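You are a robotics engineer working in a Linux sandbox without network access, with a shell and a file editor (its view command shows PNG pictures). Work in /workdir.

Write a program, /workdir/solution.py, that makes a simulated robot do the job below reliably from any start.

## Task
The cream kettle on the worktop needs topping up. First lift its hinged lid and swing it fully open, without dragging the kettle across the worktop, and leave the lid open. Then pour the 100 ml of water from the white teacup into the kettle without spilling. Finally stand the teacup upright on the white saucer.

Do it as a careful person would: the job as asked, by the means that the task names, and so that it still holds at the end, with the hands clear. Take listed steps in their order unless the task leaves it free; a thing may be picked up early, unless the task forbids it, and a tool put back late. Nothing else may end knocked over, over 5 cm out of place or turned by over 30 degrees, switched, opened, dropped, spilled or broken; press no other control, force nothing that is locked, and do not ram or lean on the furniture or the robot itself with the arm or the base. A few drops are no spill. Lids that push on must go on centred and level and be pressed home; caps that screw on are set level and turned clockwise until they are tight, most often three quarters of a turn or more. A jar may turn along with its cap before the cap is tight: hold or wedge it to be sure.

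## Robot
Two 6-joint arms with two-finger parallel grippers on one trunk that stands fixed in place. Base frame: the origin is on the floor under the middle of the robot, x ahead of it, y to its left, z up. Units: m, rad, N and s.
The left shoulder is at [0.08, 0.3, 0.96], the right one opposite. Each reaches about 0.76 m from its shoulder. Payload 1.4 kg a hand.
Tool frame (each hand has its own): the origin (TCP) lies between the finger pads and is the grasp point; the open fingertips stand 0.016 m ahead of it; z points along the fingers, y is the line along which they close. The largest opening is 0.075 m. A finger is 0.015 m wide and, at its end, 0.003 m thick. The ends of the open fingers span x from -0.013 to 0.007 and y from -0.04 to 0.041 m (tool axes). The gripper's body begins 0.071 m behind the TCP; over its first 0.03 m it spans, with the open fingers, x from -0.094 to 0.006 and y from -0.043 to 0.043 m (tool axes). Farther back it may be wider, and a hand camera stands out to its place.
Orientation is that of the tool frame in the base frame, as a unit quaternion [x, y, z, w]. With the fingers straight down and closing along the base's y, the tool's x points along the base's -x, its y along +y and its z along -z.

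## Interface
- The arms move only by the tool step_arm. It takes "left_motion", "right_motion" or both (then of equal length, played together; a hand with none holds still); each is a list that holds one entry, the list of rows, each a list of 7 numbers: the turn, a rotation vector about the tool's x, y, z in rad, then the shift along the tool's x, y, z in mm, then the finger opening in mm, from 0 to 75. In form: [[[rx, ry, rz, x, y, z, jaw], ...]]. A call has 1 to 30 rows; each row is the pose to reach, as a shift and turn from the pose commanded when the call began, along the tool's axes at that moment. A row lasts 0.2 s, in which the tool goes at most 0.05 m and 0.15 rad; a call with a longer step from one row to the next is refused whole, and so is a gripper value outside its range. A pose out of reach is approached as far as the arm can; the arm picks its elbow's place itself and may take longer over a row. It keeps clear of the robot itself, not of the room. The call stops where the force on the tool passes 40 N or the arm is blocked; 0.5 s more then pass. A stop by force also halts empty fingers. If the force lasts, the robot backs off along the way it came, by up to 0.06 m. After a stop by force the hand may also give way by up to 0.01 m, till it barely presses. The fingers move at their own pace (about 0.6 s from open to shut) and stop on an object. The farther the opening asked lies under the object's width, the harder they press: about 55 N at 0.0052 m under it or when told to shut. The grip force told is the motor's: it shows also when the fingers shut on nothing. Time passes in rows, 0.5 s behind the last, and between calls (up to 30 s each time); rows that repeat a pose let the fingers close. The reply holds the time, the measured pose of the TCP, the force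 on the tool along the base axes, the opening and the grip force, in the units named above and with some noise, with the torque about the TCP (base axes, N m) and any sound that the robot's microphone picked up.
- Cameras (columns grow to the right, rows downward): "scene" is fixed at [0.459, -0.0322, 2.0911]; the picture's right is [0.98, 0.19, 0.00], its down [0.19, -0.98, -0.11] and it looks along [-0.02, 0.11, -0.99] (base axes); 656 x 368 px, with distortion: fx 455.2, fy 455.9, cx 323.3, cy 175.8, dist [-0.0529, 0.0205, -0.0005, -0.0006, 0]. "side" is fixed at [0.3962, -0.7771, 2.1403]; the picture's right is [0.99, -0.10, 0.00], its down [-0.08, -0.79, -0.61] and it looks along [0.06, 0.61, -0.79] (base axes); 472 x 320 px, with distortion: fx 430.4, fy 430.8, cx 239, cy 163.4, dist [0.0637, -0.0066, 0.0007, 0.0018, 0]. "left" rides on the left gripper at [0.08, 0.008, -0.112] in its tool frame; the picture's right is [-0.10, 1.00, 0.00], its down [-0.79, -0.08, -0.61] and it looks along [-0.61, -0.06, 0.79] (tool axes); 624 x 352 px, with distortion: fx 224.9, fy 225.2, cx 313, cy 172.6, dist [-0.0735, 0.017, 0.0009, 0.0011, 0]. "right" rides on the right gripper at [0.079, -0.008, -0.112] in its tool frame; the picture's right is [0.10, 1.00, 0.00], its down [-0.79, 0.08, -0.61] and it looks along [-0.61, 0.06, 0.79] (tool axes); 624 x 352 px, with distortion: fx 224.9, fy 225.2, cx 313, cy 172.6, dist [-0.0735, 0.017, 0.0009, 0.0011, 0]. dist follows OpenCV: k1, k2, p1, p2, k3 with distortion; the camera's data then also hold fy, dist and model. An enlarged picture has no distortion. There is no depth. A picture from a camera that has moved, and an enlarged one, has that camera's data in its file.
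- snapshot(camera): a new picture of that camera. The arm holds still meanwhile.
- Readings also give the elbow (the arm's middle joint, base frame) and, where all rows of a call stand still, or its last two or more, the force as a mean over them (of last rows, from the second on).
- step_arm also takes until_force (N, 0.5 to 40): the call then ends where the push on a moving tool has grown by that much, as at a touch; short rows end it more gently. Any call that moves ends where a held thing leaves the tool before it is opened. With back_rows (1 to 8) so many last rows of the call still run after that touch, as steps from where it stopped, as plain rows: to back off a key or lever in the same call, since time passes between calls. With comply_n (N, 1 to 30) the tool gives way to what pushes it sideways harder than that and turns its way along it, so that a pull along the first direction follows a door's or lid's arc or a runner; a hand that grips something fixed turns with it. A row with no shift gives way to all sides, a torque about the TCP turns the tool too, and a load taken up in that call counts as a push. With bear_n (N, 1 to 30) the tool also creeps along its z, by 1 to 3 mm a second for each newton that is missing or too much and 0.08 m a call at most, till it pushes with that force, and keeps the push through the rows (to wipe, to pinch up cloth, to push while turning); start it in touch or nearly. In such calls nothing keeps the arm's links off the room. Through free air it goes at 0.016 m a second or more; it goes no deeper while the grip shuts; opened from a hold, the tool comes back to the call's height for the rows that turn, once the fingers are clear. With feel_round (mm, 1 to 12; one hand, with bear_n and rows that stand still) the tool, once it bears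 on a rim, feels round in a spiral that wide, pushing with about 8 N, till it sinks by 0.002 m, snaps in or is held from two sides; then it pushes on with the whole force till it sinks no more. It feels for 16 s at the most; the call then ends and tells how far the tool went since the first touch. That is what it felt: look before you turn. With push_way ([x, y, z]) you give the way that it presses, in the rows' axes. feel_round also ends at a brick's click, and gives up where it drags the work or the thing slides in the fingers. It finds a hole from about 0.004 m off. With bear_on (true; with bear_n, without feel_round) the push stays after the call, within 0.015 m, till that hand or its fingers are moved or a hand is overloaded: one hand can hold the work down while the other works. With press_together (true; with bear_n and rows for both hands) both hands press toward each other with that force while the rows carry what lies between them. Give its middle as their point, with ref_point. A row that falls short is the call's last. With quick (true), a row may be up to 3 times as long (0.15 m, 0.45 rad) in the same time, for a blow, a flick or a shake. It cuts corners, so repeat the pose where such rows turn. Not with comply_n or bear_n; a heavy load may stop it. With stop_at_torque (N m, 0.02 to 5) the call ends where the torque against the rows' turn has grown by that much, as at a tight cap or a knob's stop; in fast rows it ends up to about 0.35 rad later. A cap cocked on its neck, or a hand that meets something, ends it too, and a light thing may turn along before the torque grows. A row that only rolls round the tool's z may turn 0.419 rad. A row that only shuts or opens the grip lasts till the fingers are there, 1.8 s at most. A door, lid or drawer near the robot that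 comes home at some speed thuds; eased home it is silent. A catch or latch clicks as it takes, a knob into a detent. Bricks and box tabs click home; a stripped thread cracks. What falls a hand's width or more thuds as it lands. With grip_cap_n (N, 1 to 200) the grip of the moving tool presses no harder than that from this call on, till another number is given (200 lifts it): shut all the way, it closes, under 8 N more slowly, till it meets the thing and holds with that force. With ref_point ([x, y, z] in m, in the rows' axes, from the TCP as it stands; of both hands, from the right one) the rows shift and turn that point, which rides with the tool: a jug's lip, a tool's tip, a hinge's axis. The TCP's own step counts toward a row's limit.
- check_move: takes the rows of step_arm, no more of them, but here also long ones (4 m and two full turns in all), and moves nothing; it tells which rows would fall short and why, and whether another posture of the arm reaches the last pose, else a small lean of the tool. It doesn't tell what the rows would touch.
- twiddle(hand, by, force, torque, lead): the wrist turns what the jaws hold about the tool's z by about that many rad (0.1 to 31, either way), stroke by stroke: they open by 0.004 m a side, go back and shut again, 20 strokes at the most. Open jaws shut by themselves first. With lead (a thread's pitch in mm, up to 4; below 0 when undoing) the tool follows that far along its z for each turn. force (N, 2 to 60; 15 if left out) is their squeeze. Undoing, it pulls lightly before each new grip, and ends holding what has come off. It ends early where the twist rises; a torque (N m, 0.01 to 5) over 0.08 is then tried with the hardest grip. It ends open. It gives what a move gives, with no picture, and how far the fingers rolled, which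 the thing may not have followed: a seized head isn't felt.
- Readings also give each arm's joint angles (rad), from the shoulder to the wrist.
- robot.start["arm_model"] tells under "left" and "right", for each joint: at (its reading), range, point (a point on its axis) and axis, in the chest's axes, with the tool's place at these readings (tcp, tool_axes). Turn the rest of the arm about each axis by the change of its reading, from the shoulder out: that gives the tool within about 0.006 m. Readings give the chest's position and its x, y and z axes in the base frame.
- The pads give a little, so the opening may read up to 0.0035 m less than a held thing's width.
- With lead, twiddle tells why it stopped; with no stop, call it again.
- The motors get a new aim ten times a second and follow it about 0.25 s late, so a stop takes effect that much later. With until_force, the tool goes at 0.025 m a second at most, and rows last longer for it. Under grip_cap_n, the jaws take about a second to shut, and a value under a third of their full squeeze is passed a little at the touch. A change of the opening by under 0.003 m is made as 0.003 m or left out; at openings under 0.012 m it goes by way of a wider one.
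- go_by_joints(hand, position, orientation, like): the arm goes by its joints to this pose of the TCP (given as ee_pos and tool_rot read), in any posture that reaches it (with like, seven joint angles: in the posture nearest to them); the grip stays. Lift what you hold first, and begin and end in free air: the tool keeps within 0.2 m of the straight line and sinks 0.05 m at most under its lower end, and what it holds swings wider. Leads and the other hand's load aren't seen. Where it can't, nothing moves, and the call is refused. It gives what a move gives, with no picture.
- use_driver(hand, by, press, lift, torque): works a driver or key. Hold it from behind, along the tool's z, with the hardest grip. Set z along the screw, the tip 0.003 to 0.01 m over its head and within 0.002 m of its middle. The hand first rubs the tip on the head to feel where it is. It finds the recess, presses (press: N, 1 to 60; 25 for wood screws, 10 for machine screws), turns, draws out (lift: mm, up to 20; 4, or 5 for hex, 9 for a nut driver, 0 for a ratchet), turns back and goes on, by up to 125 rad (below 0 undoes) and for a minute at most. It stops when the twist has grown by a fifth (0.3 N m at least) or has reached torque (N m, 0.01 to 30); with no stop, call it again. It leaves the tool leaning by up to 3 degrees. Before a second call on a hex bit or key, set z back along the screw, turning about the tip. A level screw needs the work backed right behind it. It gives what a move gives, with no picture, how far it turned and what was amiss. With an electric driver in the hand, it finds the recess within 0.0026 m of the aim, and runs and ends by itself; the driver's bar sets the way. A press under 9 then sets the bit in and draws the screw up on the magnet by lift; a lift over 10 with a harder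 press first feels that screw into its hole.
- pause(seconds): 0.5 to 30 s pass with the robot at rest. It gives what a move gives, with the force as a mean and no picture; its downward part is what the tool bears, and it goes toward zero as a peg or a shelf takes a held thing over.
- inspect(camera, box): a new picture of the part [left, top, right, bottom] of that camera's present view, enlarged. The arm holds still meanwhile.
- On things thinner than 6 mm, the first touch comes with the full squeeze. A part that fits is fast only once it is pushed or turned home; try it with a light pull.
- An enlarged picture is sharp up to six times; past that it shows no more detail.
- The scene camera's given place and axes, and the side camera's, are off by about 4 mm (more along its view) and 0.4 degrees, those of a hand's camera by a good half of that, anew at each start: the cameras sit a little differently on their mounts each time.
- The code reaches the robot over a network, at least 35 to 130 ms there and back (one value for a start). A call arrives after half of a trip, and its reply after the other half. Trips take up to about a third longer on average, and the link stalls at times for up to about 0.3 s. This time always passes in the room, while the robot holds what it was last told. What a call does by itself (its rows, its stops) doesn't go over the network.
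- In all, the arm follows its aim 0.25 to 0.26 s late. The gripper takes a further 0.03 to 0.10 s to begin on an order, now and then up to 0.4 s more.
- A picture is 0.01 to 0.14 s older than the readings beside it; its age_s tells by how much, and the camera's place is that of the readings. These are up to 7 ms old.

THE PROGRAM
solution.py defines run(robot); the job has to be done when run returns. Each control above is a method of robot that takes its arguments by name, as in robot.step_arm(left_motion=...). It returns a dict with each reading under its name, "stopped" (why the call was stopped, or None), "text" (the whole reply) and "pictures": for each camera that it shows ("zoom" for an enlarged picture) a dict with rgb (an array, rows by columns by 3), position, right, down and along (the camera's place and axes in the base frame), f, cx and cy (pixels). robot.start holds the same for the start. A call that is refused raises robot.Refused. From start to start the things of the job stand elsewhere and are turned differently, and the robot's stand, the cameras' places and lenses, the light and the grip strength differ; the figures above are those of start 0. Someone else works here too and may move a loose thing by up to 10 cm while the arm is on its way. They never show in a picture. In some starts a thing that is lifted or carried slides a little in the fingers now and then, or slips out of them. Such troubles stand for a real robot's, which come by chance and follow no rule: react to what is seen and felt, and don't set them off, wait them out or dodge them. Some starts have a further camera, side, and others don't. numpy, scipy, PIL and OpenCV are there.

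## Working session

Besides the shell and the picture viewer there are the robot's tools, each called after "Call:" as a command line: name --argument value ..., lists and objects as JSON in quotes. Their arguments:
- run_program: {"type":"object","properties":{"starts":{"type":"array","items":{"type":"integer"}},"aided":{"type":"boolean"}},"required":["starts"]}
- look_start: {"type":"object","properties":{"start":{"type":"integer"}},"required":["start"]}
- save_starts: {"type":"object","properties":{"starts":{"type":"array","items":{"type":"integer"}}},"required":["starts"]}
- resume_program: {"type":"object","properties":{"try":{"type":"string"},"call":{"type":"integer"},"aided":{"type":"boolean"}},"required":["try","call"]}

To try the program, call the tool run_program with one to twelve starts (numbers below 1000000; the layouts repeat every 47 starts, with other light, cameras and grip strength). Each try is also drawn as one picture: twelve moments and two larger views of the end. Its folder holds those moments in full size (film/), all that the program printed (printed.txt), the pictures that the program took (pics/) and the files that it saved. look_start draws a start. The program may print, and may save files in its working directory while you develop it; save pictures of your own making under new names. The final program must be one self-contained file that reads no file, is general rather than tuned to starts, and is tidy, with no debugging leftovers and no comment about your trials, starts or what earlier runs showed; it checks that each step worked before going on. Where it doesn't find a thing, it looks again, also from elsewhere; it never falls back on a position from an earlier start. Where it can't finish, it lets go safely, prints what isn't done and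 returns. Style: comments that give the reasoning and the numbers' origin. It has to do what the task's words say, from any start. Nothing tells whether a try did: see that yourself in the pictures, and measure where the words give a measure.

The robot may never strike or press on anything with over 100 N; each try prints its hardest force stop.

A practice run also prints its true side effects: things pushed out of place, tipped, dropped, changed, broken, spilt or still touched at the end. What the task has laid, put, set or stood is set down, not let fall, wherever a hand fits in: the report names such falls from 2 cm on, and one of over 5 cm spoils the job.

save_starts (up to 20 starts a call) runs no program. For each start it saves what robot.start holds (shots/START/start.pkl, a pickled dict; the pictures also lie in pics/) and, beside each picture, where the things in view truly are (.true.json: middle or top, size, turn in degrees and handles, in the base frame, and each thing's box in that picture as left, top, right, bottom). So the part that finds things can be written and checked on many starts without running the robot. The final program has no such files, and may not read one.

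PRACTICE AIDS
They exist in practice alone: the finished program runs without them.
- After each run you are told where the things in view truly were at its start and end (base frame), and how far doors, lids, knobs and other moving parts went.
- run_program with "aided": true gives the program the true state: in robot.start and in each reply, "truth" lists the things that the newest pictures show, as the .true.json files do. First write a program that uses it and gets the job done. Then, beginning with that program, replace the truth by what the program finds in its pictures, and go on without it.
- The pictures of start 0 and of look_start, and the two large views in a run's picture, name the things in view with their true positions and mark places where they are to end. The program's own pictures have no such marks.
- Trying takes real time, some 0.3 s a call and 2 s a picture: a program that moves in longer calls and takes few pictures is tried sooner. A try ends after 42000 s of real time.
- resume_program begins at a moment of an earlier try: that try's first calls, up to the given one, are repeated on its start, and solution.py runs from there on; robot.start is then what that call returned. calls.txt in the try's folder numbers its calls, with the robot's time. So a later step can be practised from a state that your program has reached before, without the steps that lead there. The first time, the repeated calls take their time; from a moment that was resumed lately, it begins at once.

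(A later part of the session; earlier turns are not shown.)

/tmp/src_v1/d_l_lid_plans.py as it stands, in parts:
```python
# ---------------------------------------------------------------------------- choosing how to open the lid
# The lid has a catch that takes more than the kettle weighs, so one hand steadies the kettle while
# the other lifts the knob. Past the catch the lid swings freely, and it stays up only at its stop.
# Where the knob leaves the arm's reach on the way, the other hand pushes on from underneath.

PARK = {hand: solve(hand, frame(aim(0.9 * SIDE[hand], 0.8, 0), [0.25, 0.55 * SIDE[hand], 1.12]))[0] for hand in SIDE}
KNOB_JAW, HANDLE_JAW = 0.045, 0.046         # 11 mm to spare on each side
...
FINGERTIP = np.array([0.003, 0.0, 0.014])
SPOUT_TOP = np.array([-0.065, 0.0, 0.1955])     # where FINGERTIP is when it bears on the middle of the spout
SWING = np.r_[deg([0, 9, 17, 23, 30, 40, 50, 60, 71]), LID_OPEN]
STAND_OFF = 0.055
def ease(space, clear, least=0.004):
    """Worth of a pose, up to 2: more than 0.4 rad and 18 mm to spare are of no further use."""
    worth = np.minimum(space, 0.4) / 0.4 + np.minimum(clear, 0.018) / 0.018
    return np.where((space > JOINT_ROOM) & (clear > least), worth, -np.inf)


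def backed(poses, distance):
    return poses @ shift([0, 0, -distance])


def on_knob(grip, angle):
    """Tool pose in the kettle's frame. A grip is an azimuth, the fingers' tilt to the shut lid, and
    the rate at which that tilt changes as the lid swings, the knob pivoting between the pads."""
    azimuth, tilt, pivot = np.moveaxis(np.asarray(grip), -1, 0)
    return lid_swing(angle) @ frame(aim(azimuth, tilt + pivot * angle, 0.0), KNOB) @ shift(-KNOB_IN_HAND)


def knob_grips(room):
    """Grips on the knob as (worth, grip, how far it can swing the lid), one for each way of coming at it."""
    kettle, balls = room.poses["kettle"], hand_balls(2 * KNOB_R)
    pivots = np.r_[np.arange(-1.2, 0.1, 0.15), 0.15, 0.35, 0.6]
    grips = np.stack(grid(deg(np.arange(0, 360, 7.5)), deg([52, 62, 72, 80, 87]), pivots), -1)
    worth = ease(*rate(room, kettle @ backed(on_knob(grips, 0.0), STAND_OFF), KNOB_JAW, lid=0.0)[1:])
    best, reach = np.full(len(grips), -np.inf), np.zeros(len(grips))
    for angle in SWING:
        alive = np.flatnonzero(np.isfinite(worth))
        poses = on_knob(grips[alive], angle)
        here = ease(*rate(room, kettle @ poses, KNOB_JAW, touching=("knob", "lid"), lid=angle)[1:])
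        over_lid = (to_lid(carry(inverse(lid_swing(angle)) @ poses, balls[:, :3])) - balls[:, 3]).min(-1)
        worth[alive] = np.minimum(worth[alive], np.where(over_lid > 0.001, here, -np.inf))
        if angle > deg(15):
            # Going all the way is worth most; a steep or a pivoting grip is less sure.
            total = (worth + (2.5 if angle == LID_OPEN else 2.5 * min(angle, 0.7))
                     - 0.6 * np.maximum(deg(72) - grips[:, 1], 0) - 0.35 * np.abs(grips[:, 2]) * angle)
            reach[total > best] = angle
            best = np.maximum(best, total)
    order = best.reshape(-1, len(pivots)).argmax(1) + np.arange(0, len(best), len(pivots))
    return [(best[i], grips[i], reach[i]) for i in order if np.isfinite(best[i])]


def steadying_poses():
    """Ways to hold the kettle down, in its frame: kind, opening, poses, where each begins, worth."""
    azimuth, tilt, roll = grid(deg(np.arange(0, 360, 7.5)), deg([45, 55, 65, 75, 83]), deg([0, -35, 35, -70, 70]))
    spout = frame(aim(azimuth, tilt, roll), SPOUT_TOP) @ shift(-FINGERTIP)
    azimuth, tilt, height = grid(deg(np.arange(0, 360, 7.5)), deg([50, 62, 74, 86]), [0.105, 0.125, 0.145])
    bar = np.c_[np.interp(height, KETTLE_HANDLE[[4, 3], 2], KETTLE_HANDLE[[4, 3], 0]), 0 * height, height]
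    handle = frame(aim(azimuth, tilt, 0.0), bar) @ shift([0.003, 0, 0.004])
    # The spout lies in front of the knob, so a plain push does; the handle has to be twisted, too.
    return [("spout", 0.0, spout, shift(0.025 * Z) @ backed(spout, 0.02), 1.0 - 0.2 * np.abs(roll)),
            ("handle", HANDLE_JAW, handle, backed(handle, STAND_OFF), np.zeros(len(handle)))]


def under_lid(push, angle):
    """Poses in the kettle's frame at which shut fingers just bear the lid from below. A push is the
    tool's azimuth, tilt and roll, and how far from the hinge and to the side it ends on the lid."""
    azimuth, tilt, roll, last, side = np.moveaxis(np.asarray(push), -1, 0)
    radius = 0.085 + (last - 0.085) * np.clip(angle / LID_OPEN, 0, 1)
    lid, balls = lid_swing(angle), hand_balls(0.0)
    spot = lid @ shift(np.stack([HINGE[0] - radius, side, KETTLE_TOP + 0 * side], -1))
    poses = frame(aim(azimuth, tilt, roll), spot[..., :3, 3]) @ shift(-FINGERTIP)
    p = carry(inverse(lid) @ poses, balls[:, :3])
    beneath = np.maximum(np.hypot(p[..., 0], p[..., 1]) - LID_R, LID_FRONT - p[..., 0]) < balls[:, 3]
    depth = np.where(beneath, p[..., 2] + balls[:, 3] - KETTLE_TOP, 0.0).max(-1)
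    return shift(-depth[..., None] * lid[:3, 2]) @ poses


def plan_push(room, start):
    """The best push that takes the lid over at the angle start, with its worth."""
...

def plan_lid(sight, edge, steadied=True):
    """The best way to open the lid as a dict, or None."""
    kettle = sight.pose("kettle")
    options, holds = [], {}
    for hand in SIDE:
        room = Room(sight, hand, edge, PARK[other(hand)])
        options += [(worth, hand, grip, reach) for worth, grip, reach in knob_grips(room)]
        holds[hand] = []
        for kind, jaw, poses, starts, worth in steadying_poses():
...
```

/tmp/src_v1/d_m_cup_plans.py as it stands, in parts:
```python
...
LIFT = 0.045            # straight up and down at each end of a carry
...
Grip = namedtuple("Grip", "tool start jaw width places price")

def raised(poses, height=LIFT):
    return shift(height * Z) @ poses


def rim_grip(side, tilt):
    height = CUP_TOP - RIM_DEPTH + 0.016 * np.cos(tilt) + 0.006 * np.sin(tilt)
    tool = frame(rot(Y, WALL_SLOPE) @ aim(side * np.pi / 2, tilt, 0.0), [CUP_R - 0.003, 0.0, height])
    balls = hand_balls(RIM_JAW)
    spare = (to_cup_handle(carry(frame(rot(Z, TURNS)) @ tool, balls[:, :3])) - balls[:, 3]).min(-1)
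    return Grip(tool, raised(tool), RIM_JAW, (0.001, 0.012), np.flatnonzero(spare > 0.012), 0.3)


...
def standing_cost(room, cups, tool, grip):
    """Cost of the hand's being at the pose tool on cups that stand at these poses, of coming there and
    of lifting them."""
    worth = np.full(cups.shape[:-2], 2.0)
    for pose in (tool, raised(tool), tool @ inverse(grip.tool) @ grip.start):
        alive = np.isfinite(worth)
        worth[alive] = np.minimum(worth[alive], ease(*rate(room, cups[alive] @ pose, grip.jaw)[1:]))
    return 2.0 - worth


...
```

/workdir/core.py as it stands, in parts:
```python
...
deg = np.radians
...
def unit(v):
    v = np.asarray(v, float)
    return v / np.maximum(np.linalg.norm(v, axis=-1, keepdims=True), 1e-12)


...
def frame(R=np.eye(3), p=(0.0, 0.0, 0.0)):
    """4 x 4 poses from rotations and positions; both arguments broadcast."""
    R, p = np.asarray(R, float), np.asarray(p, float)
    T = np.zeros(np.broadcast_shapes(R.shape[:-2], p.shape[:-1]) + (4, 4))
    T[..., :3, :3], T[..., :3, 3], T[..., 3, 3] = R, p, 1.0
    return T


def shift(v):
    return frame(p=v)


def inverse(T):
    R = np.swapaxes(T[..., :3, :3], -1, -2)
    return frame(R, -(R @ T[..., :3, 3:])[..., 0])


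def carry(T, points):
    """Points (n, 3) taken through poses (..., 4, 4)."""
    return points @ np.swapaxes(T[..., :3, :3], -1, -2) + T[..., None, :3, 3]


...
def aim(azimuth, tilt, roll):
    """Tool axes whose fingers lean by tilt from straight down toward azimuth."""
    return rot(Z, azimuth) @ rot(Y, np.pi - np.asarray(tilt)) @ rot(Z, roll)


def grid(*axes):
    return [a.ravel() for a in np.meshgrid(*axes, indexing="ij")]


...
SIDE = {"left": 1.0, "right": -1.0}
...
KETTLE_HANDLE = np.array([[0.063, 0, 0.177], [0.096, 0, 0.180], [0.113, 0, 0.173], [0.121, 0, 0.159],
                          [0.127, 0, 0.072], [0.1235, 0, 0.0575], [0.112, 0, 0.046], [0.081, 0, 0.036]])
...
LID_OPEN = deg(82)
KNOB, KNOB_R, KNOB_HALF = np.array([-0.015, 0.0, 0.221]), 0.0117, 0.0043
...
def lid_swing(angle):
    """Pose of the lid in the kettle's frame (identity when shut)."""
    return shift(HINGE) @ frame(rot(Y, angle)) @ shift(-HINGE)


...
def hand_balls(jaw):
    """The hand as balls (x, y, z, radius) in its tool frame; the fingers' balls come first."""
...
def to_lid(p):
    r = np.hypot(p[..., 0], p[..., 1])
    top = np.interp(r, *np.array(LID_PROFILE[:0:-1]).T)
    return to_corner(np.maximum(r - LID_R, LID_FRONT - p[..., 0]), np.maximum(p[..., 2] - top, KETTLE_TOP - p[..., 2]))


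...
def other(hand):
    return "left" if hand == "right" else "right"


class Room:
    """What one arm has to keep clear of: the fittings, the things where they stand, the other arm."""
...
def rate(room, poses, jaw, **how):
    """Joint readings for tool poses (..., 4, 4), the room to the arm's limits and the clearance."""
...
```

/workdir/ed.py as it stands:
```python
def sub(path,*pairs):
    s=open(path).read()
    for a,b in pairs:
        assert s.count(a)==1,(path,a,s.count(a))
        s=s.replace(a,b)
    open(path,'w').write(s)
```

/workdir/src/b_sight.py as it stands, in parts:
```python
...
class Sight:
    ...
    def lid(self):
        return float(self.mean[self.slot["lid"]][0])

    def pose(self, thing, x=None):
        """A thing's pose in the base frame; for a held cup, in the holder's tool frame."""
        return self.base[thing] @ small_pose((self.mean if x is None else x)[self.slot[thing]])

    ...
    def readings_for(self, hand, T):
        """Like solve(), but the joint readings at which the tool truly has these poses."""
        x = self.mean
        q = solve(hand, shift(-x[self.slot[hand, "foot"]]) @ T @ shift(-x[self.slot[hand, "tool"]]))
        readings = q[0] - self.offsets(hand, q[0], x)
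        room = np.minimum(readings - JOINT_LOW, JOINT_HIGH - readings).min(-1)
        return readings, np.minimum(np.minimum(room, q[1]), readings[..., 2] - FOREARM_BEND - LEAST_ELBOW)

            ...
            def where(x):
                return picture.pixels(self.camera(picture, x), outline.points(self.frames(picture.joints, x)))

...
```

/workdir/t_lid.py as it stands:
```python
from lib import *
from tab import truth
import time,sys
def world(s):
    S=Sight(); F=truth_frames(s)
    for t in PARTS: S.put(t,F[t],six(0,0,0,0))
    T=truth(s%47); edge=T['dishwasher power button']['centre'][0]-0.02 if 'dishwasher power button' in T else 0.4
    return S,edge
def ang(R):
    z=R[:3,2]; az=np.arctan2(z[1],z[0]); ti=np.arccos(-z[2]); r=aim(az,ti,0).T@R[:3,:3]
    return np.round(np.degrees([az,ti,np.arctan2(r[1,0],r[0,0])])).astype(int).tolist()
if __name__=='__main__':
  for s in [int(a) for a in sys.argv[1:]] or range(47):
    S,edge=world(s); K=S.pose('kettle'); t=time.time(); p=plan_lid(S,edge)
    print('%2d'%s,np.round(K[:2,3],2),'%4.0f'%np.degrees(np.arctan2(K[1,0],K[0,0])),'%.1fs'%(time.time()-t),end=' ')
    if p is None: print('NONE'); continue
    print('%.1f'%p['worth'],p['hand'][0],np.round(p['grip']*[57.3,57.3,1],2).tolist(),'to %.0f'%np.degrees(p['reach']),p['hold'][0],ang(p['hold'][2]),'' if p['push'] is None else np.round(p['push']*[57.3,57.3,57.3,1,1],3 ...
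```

```bash
cd /workdir && python - <<'E'
from ed import sub
s=open('src/d_l_lid_plans.py').read()
head=s[:s.index('def steadying_poses')]
mid=s[s.index('def under_lid'):s.index('def plan_lid')]
head=head.replace("""# The lid has a catch that takes more than the kettle weighs, so one hand steadies the kettle while
# the other lifts the knob. Past the catch the lid swings freely, and it stays up only at its stop.
# Where the knob leaves the arm's reach on the way, the other hand pushes on from underneath.
""","""# The lid has a catch that takes more than the kettle weighs, so one hand holds the kettle down while
# the other frees the lid. From there it swings easily, in a grip chosen anew, and it stays up only at
# its stop. Where the knob leaves the arm's reach on the way, the other hand pushes on from underneath.
""")
a=head.index('def knob_grips')
head=head[:a]+'''def knob_ease(room, grips, angle):
    """Worth of having the hand in these grips with the lid at this angle."""
    poses, balls = on_knob(grips, angle), hand_balls(2 * KNOB_R)
    worth = ease(*rate(room, room.poses["kettle"] @ poses, KNOB_JAW, touching=("knob", "lid"), lid=angle)[1:])
    over_lid = (to_lid(carry(inverse(lid_swing(angle)) @ poses, balls[:, :3])) - balls[:, 3]).min(-1)
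    return np.where(over_lid > 0.001, worth, -np.inf)


def knob_grips(room, pivots):
    """All grips with these pivots that the hand can come to, and their worth so far."""
    grips = np.stack(grid(deg(np.arange(0, 360, 7.5)), deg([52, 62, 72, 80, 87]), pivots), -1)
    worth = ease(*rate(room, room.poses["kettle"] @ backed(on_knob(grips, 0.0), STAND_OFF), KNOB_JAW, lid=0.0)[1:])
    grips, worth = grips[np.isfinite(worth)], worth[np.isfinite(worth)]
    return grips, np.minimum(worth, knob_ease(room, grips, 0.0))


def steepness(grips):
    """The price of steep fingers, which hold less of the knob's rim."""
    return 0.6 * np.maximum(deg(72) - grips[:, 1], 0)


# How to hold the kettle down: its name, the opening on the way, the point of contact in the tool
# frame, and the force in the kettle's frame for each newton of pull on the knob. The force leans so
# that the kettle's whole foot bears on the worktop, before the catch gives and after.
Hold = namedtuple("Hold", "name jaw point force")
ON_SPOUT = Hold("spout", 0.0, FINGERTIP, np.array([0.19, 0.0, -1.1]))
ON_HANDLE = Hold("handle", HANDLE_JAW, -0.003 * X, np.array([-0.55, 0.0, -1.5]))


def holding_poses():
    """For each hold, tool poses in the kettle's frame, the poses from which they are reached, their worth."""
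    azimuth, tilt, roll = grid(deg(np.arange(0, 360, 7.5)), deg([45, 55, 65, 75, 83]), deg([0, -35, 35, -70, 70]))
    spout = frame(aim(azimuth, tilt, roll), SPOUT_TOP) @ shift(-ON_SPOUT.point)
    yield ON_SPOUT, spout, raised(backed(spout, 0.02), 0.025), 1.0 - 0.2 * np.abs(roll)
    # The pads lie flat on the handle's upper bar, as near to the kettle as they can.
    azimuth, tilt, side, x = grid(deg(np.arange(90, 271, 7.5)), deg([35, 45, 55, 65, 75]), [1, -1], [0.088, 0.096, 0.104])
    fingers = aim(azimuth, tilt, 0.0)[..., 2]
    closing = side[:, None] * unit(np.cross(X, fingers))
    bar = np.c_[x, 0 * x, np.interp(x, *KETTLE_HANDLE[:3, ::2].T)]
    handle = frame(np.stack([np.cross(closing, fingers), closing, fingers], -1), bar) @ shift(-ON_HANDLE.point)
    yield ON_HANDLE, handle, backed(handle, STAND_OFF), 25 * (0.088 - x)


def plan_unlatching(sight, edge):
    """The best pair: the hand and grip for the knob, the other hand's hold, its pose and where that begins."""
    kettle, best, plan = sight.pose("kettle"), -np.inf, None
    for hand in SIDE:
        room, holds = Room(sight, other(hand), edge, PARK[hand]), []
        for hold, poses, starts, worth in holding_poses():
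            worth = worth + np.minimum(ease(*rate(room, kettle @ starts, hold.jaw, lid=0.0)[1:]),
                                       ease(*rate(room, kettle @ poses, hold.jaw, lid=deg(6),
                                                  touching=("kettle",) * (hold is ON_SPOUT))[1:]))
            keep = np.argsort(-worth)[:min(np.isfinite(worth).sum(), 150)]
            holds += [(hold, poses[keep], starts[keep], worth[keep])] * (len(keep) > 0)
        room = Room(sight, hand, edge, PARK[other(hand)])
        grips, worth = knob_grips(room, [0.0])
        # Only fingers that come along the hinge can twist the knob, which helps before the catch gives
        # and keeps the lid from flying up after.
        worth = np.minimum(worth, knob_ease(room, grips, deg(9))) - steepness(grips) - 2.5 * np.cos(grips[:, 0]) ** 2
        for i in np.argsort(-worth):
            if worth[i] + 3.0 <= best:
                break
            poses = on_knob(grips[i], 0.0)
            stops = sight.readings_for(hand, kettle @ np.array([backed(poses, STAND_OFF), poses, on_knob(grips[i], deg(12))]))[0]
            for hold, poses, starts, alone in holds:
                both = np.min([ease(*rate(Room(sight, other(hand), edge, q, KNOB_JAW), kettle @ poses, hold.jaw, lid=0.0,
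                                          touching=("kettle",))[1:]) for q in stops], 0) + alone + worth[i] - 2.0
                if both.max() > best:
                    best, k = both.max(), both.argmax()
                    plan = (hand, grips[i], hold, poses[k], starts[k])
    return plan


'''
tail='''def plan_swing(sight, edge):
    """The best hand and grip to swing the freed lid, how far they get, and the push for the rest."""
    kettle, options = sight.pose("kettle"), []
    for hand in SIDE:
        room = Room(sight, hand, edge, PARK[other(hand)])
        grips, worth = knob_grips(room, np.r_[np.arange(-1.2, 0.1, 0.15), 0.15, 0.35, 0.6])
        for angle in SWING:
            grips, worth = grips[np.isfinite(worth)], worth[np.isfinite(worth)]
            worth = np.minimum(worth, knob_ease(room, grips, angle))
            # Going all the way is worth most; a pivoting grip is less sure.
            total = worth + (2.5 if angle == LID_OPEN else 2.5 * min(angle, 0.7)) - steepness(grips)
            total -= 0.35 * np.abs(grips[:, 2]) * angle
            for azimuth in np.unique(grips[np.isfinite(total), 0]) if angle > deg(15) else ():
                i = np.argmax(np.where(grips[:, 0] == azimuth, total, -np.inf))
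                options.append((total[i], hand, grips[i], angle))

    best, plan = -np.inf, None
    for worth, hand, grip, reach in sorted(options, key=lambda option: -option[0])[:30]:
        if worth <= best:
            break
        push = None
        if reach < LID_OPEN:
            q = sight.readings_for(hand, kettle @ on_knob(grip, reach))[0]
            value, push = plan_push(Room(sight, other(hand), edge, q, KNOB_JAW), reach)
            worth += (value - 2.0) / 2
        if worth > best:
            best, plan = worth, (hand, grip, reach, push)
    return plan
'''
head=head.replace("SWING = np.r_[deg([0, 9,","SWING = np.r_[deg([9,").replace('''def on_knob(''','''def raised(poses, height):
    return shift(height * Z) @ poses


def on_knob(''')
open('src/d_l_lid_plans.py','w').write(head+mid+tail)
sub('src/d_m_cup_plans.py',('''def raised(poses, height=LIFT):
    return shift(height * Z) @ poses


''',''),("Grip(tool, raised(tool), RIM","Grip(tool, raised(tool, LIFT), RIM"),("(tool, raised(tool), tool @","(tool, raised(tool, LIFT), tool @"))
sub('t_lid.py',("p=plan_lid(S,edge)","p=plan_unlatching(S,edge); w=plan_swing(S,edge)"))
s=open('t_lid.py').read(); s=s[:s.index("    if p is None")]+"""    print('NONE' if p is None else (p[0][0],np.round(p[1][:2]*57.3).astype(int).tolist(),p[2].name,ang(p[3]),round(float(p[3][0,3]),3)),end=' | ')
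    print('NONE' if w is None else (w[0][0],np.round(w[1]*[57.3,57.3,100]).astype(int).tolist(),round(np.degrees(w[2])),'' if w[3] is None else np.round(w[3]*[57.3,57.3,57.3,1e3,1e3]).astype(int).tolist()))
"""
open('t_lid.py','w').write(s)
E
cat > all.sh <<'E'
export OMP_NUM_THREADS=1 OPENBLAS_NUM_THREADS=1
(python $1 $(seq 0 2 46) > /tmp/a.txt 2>&1 & python $1 $(seq 1 2 46) > /tmp/b.txt 2>&1; wait); cat /tmp/a.txt /tmp/b.txt | sort -n
E
sh all.sh t_lid.py | tr -d "',()"
```

```text
 0 [0.6  0.14]  -71 1.1s r [98 87] spout [22 75 0] -0.077 | l [98 87 0] 82 
 1 [0.59 0.01]   11 1.2s l [278 80] spout [7 83 0] -0.078 | r [8 87 60] 30 [-75 92 80 80 25]
 2 [ 0.47 -0.16]  169 2.0s l [105 80] spout [-105 65 70] -0.065 | l [113 80 0] 82 
 3 [0.64 0.04]   57 0.4s l [270 80] spout [-8 83 0] -0.078 | l [248 80 0] 82 
 4 [0.68 0.04]  -87 0.4s r [105 87] spout [53 83 0] -0.073 | r [113 87 0] 82 
 5 [ 0.65 -0.02] -127 0.8s r [128 87] spout [90 83 -70] -0.068 | l [83 87 0] 82 
 6 [ 0.72 -0.04]  159 0.2s r [225 87] handle [180 75 0] 0.105 | r [225 87 -15] 82 
 7 [0.64 0.08] -155 1.0s l [98 80] handle [180 75 0] 0.089 | l [105 80 0] 82 
 8 [ 0.64 -0.11]  -76 0.4s r [90 80] spout [15 83 0] -0.078 | r [83 80 0] 82 
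 9 [0.62 0.  ]   45 0.5s l [270 80] spout [-8 83 0] -0.078 | l [270 87 0] 82 
10 [ 0.56 -0.08]  147 1.9s r [270 80] handle [180 75 0] 0.089 | r [263 80 0] 82 
11 [0.55 0.03]  -29 1.3s r [90 80] spout [7 75 0] -0.078 | r [98 80 0] 82 
12 [ 0.67 -0.04]  176 0.6s r [240 87] handle [180 75 0] 0.089 | r [233 87 -30] 82 
13 [0.55 0.14]  127 1.2s l [255 80] spout [-60 83 0] -0.072 | l [255 80 0] 82 
14 [0.66 0.08]  134 0.7s r [263 87] handle [180 75 0] 0.089 | l [218 80 -45] 82 
15 [0.57 0.01] -169 1.7s l [98 80] handle [180 75 0] 0.089 | l [113 80 0] 82 
16 [ 0.61 -0.03] -159 1.4s l [105 80] handle [180 75 0] 0.089 | l [105 80 0] 82 
17 [0.61 0.03]   45 0.5s l [270 80] spout [-8 83 0] -0.078 | l [255 80 0] 82 
18 [0.65 0.07]  153 0.7s r [248 87] handle [180 75 0] 0.089 | l [203 80 -60] 82 
19 [ 0.74 -0.15]  160 0.2s NONE | r [210 87 -45] 82 
20 [0.67 0.06]   98 0.4s l [255 80] spout [-53 83 0] -0.073 | l [248 80 0] 82 
21 [0.73 0.09]  113 0.2s NONE | l [233 87 0] 82 
22 [0.6  0.02]  129 1.3s l [240 80] spout [-67 83 0] -0.07 | r [248 80 0] 82 
23 [ 0.68 -0.01]   80 0.3s l [263 87] spout [-30 83 0] -0.077 | l [263 87 0] 82 
24 [ 0.6  -0.06]  117 1.3s l [248 87] spout [-53 83 0] -0.073 | r [293 80 0] 82 
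25 [ 0.58 -0.06] -164 1.8s l [98 80] handle [180 75 0] 0.089 | l [113 80 0] 82 
26 [0.55 0.03]   21 0.7s l [270 80] spout [-8 83 0] -0.078 | l [270 80 15] 82 
27 [ 0.63 -0.01]   29 0.9s l [278 80] spout [7 83 0] -0.078 | l [270 80 35] 40 [38 92 -80 80 0]
28 [ 0.59 -0.01]   -3 1.2s r [75 87] spout [15 83 -35] -0.079 | r [8 87 60] 30 [-68 92 80 80 25]
29 [0.67 0.07]   15 1.2s l [285 87] spout [-22 83 35] -0.078 | l [323 87 60] 30 [30 104 -80 80 -25]
30 [0.61 0.04] -131 1.2s r [128 87] spout [75 83 0] -0.069 | l [113 80 0] 82 
31 [0.65 0.11] -180 0.6s l [113 87] handle [-173 75 27] 0.089 | l [128 80 -30] 82 
32 [0.66 0.05] -180 0.5s l [120 87] handle [180 75 0] 0.089 | l [143 80 -45] 82 
33 [0.54 0.  ]  -21 0.8s r [90 80] spout [-8 83 0] -0.078 | r [98 87 0] 82 
34 [0.68 0.05]   27 0.7s l [285 87] spout [-22 83 35] -0.078 | NONE
35 [ 0.59 -0.08] -176 1.3s l [105 87] handle [180 75 0] 0.089 | r [240 80 -30] 82 
36 [0.64 0.04]  -59 0.8s r [90 80] spout [-8 83 0] -0.078 | r [90 87 0] 82 
37 [ 0.7 -0.1] -171 0.2s r [218 87] handle [128 75 -79] 0.09 | r [203 87 -60] 82 
38 [ 0.52 -0.12] -171 1.9s l [98 80] handle [180 75 0] 0.089 | l [105 80 0] 82 
39 [0.71 0.07] -123 0.3s l [90 87] handle [172 75 -27] 0.089 | l [90 87 0] 82 
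40 [0.7  0.02] -165 0.2s l [135 87] handle [180 75 0] 0.105 | l [143 87 -30] 82 
41 [0.57 0.05]   -2 1.2s r [83 87] spout [-22 83 0] -0.078 | l [330 87 15] 30 [45 92 -80 80 0]
42 [ 0.62 -0.03]   45 0.4s l [270 80] spout [-8 83 0] -0.078 | l [263 87 0] 82 
43 [0.59 0.01]  120 1.1s l [248 80] spout [-53 83 0] -0.073 | r [240 80 0] 82 
44 [ 0.65 -0.01] -134 0.7s l [98 80] handle [180 75 0] 0.089 | l [105 80 0] 82 
45 [0.66 0.02] -100 0.6s r [105 87] spout [53 83 0] -0.073 | l [105 87 0] 82 
46 [0.67 0.04]   53 0.6s l [270 80] spout [-8 83 0] -0.078 | l [255 87 0] 82 
```

```bash
cd /workdir && ls && wc -l src/*.py dev/*.py && cat mk.sh && cat src/a_geometry.py
```

```text
__pycache__
all.sh
cal.py
core.py
dev
ed.py
errm.py
lib.py
mk.sh
mont.py
ov.py
pics
resume.py
runs
shape.py
shots
show.py
solution.py
src
start0
t_cup.py
t_edge.py
t_edge2.py
t_handle.py
t_lid.py
t_lid0.py
t_pour.py
t_search.py
t_tmp.py
t_tmp2.py
tab.py
tr.sh
trace.txt
tri.py
   181 src/a_geometry.py
   464 src/b_sight.py
   265 src/c_room.py
   173 src/d_l_lid_plans.py
   165 src/d_m_cup_plans.py
   113 src/e_rig.py
   171 src/f_scout.py
   325 src/g_job.py
     4 dev/ex.py
    38 dev/exlib.py
     1 dev/spy.py
    12 dev/state.py
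    83 dev/trace.py
  1995 total
cat src/[a-y]_*.py > core.py; cp core.py solution.py; for f in "$@"; do cat dev/$f.py >> solution.py; done; python -m py_compile solution.py && python -c "import core"
"""Top up the kettle from the teacup, then stand the teacup on the saucer.

The joint readings put the hands several degrees from where they really are, so one estimate
(class Sight) holds the places of the things together with the errors of joints and cameras, and
every picture improves it. The reach is short for this job, so each grip is chosen by trying many
against the arm's kinematics and a model of the room. Units: m, rad, N, in the base frame.
"""
from collections import namedtuple

import cv2
import numpy as np
from scipy.sparse.csgraph import dijkstra
from scipy.spatial.distance import cdist
from scipy.spatial.transform import Rotation

X, Y, Z = np.eye(3)
deg = np.radians


# ---------------------------------------------------------------------------- geometry

def unit(v):
    v = np.asarray(v, float)
    return v / np.maximum(np.linalg.norm(v, axis=-1, keepdims=True), 1e-12)


def rot(axis, angle):
    """Rotation matrices about unit axes; both arguments broadcast."""
    axis, angle = np.asarray(axis, float), np.asarray(angle, float)[..., None, None]
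    k = np.cross(np.eye(3), axis[..., None, :])
    return np.eye(3) + np.sin(angle) * k + (1 - np.cos(angle)) * (k @ k)


def from_vector(v):
    return rot(unit(v), np.linalg.norm(v, axis=-1))


def to_vector(R):
    return Rotation.from_matrix(R).as_rotvec()


def frame(R=np.eye(3), p=(0.0, 0.0, 0.0)):
    """4 x 4 poses from rotations and positions; both arguments broadcast."""
    R, p = np.asarray(R, float), np.asarray(p, float)
    T = np.zeros(np.broadcast_shapes(R.shape[:-2], p.shape[:-1]) + (4, 4))
    T[..., :3, :3], T[..., :3, 3], T[..., 3, 3] = R, p, 1.0
    return T


def shift(v):
    return frame(p=v)


def inverse(T):
    R = np.swapaxes(T[..., :3, :3], -1, -2)
    return frame(R, -(R @ T[..., :3, 3:])[..., 0])


def carry(T, points):
    """Points (n, 3) taken through poses (..., 4, 4)."""
    return points @ np.swapaxes(T[..., :3, :3], -1, -2) + T[..., None, :3, 3]


def small_pose(six):
    return frame(from_vector(six[3:]), six[:3])


def heading(angle):
    angle = np.asarray(angle, float)
    return np.stack([np.cos(angle), np.sin(angle), np.zeros_like(angle)], -1)


def aim(azimuth, tilt, roll):
    """Tool axes whose fingers lean by tilt from straight down toward azimuth."""
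    return rot(Z, azimuth) @ rot(Y, np.pi - np.asarray(tilt)) @ rot(Z, roll)


def grid(*axes):
    return [a.ravel() for a in np.meshgrid(*axes, indexing="ij")]


# ---------------------------------------------------------------------------- the arms
# Lengths, the forearm's bend and the joint ranges are those of robot.start["arm_model"], without
# its third joint, which doesn't move. The right arm is the left one mirrored.

SIDE = {"left": 1.0, "right": -1.0}
ARM_FOOT = np.array([0.06, 0.3, 0.96])
SHOULDER_OUT, UPPER_ARM, FOREARM, WRIST_LINK, FOREARM_BEND = 0.02, 0.264, 0.2522, 0.0741, 0.2402
WRIST_TO_TCP = np.array([0.044, 0.0, 0.1663])
JOINT_LOW = np.array([-2.583, -1.536, 0.035, -1.536, 0.035, -2.059])
JOINT_HIGH = np.array([3.019, 2.059, 3.054, 1.536, 3.107, 2.059])
LEAST_ELBOW = 0.25      # a straighter elbow gains under 4 mm of reach and tracks badly
JAW_OPEN, PINCH = 0.075, 0.008      # the latter about what the jaws stand at with the cup


def forward(hand, q):
    """Tool pose, the points shoulder / elbow / first and second wrist joint, and the latter's axis."""
    q, s = np.asarray(q, float), SIDE[hand]
    swing = rot(Z, -s * q[..., 0])
    out = swing[..., 0]

    def link(length, pitch):
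        return length * (np.sin(pitch)[..., None] * out + np.cos(pitch)[..., None] * Z)

    pitch = q[..., 1] + q[..., 2] + q[..., 3]
    shoulder = ARM_FOOT * [1, s, 1] + SHOULDER_OUT * out
    elbow = shoulder + link(UPPER_ARM, q[..., 1])
    wrist1 = elbow + link(FOREARM, q[..., 1] + q[..., 2] - FOREARM_BEND)
    wrist2 = wrist1 + link(WRIST_LINK, pitch)
    R = swing @ rot(Y, pitch) @ rot(X, -s * (q[..., 4] - np.pi / 2)) @ rot(Z, -s * q[..., 5])
    return (frame(R, wrist2 + R @ WRIST_TO_TCP), np.stack([shoulder, elbow, wrist1, wrist2], -2),
            link(1.0, pitch - np.pi / 2))


def solve(hand, T):
    """Joint angles for tool poses (elbow up), and how far (rad) they keep from the arm's limits."""
    s, R = SIDE[hand], T[..., :3, :3]
    wrist = T[..., :3, 3] - R @ WRIST_TO_TCP - ARM_FOOT * [1, s, 1]
    azimuth = np.arctan2(wrist[..., 1], wrist[..., 0])
    M = rot(Z, -azimuth) @ R
    pitch = (np.arctan2(M[..., 0, 2], M[..., 2, 2]) + 0.8) % (2 * np.pi) - 0.8
    out = np.hypot(wrist[..., 0], wrist[..., 1]) - SHOULDER_OUT - WRIST_LINK * np.sin(pitch)
    up = wrist[..., 2] - WRIST_LINK * np.cos(pitch)
    cosine = (out ** 2 + up ** 2 - UPPER_ARM ** 2 - FOREARM ** 2) / (2 * UPPER_ARM * FOREARM)
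    bend = np.arccos(np.clip(cosine, -1, 1))
    lift = np.arctan2(out, up) - np.arctan2(FOREARM * np.sin(bend), UPPER_ARM + FOREARM * np.cos(bend))
    elbow = bend + FOREARM_BEND
    q = np.stack([-s * azimuth, lift, elbow, pitch - lift - elbow,
                  np.pi / 2 + s * np.arcsin(np.clip(M[..., 1, 2], -1, 1)),
                  -s * np.arctan2(M[..., 1, 0], M[..., 1, 1])], -1)
    room = np.minimum(q - JOINT_LOW, JOINT_HIGH - q).min(-1)
    return q, np.minimum(room, bend - LEAST_ELBOW - np.maximum(cosine - 1, 0))


# ---------------------------------------------------------------------------- the things
# Sizes were measured in enlarged pictures, to about 1 mm. Each thing's own frame stands on its
# axis at its foot, with x toward its handle.

WORKTOP = 0.91
KETTLE_FOOT_R, KETTLE_FOOT, KETTLE_TOP_R, KETTLE_TOP = 0.078, 0.0134, 0.059, 0.196
KETTLE_HANDLE = np.array([[0.063, 0, 0.177], [0.096, 0, 0.180], [0.113, 0, 0.173], [0.121, 0, 0.159],
                          [0.127, 0, 0.072], [0.1235, 0, 0.0575], [0.112, 0, 0.046], [0.081, 0, 0.036]])
KETTLE_HANDLE_R = 0.0113
SPOUT_TIP = np.array([-0.082, 0.0, 0.197])
SWITCH_YAW = deg(-60)
SWITCH = 0.1125 * heading(SWITCH_YAW) + 0.021 * Z
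HINGE = np.array([0.058, 0.0, 0.199])
LID_R, LID_FRONT = 0.059, -0.042        # the lid is round, but cut straight at the spout
LID_PROFILE = [(0.058, 0.1955), (LID_R, 0.1994), (0.052, 0.2024), (0.04, 0.2045), (0.022, 0.2063), (0.0, 0.207)]
LID_OPEN = deg(82)
KNOB, KNOB_R, KNOB_HALF = np.array([-0.015, 0.0, 0.221]), 0.0117, 0.0043
CUP_R, CUP_TOP, CUP_WALL = 0.0427, 0.062, 0.003
CUP_PROFILE = [(0.022, 0.0), (0.0277, 0.010), (0.0344, 0.019), (0.0392, 0.029), (0.0412, 0.043), (CUP_R, CUP_TOP)]
CUP_HANDLE = np.array([[0.044, 0, 0.053], [0.055, 0, 0.055], [0.064, 0, 0.046], [0.063, 0, 0.034],
                       [0.054, 0, 0.026], [0.035, 0, 0.018]])
CUP_HANDLE_R, CUP_HANDLE_HALF_WIDTH = 0.0035, 0.0056
SAUCER_R, SAUCER_TOP, WELL_R, WELL_FLOOR = 0.0747, 0.0185, 0.032, 0.009


def standing(x, y, yaw=0.0):
    return frame(rot(Z, yaw), [x, y, WORKTOP])


def lid_swing(angle):
    """Pose of the lid in the kettle's frame (identity when shut)."""
    return shift(HINGE) @ frame(rot(Y, angle)) @ shift(-HINGE)


def turned(profile, n=48, centre=(0.0, 0.0, 0.0)):
    """Points of a solid of revolution with these (radius, height) pairs."""
    ring = heading(np.arange(n) * 2 * np.pi / n)
    return np.concatenate([r * ring + z * Z for r, z in profile]) + centre


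def rod(a, b, radii):
    ball = turned([(np.cos(e), np.sin(e)) for e in deg([-90, -60, -30, 0, 30, 60, 90])], 12) * radii
    return np.concatenate([a + ball, b + ball])


def block(xs, ys, zs):
    return np.stack(grid(xs, ys, zs), -1)
```

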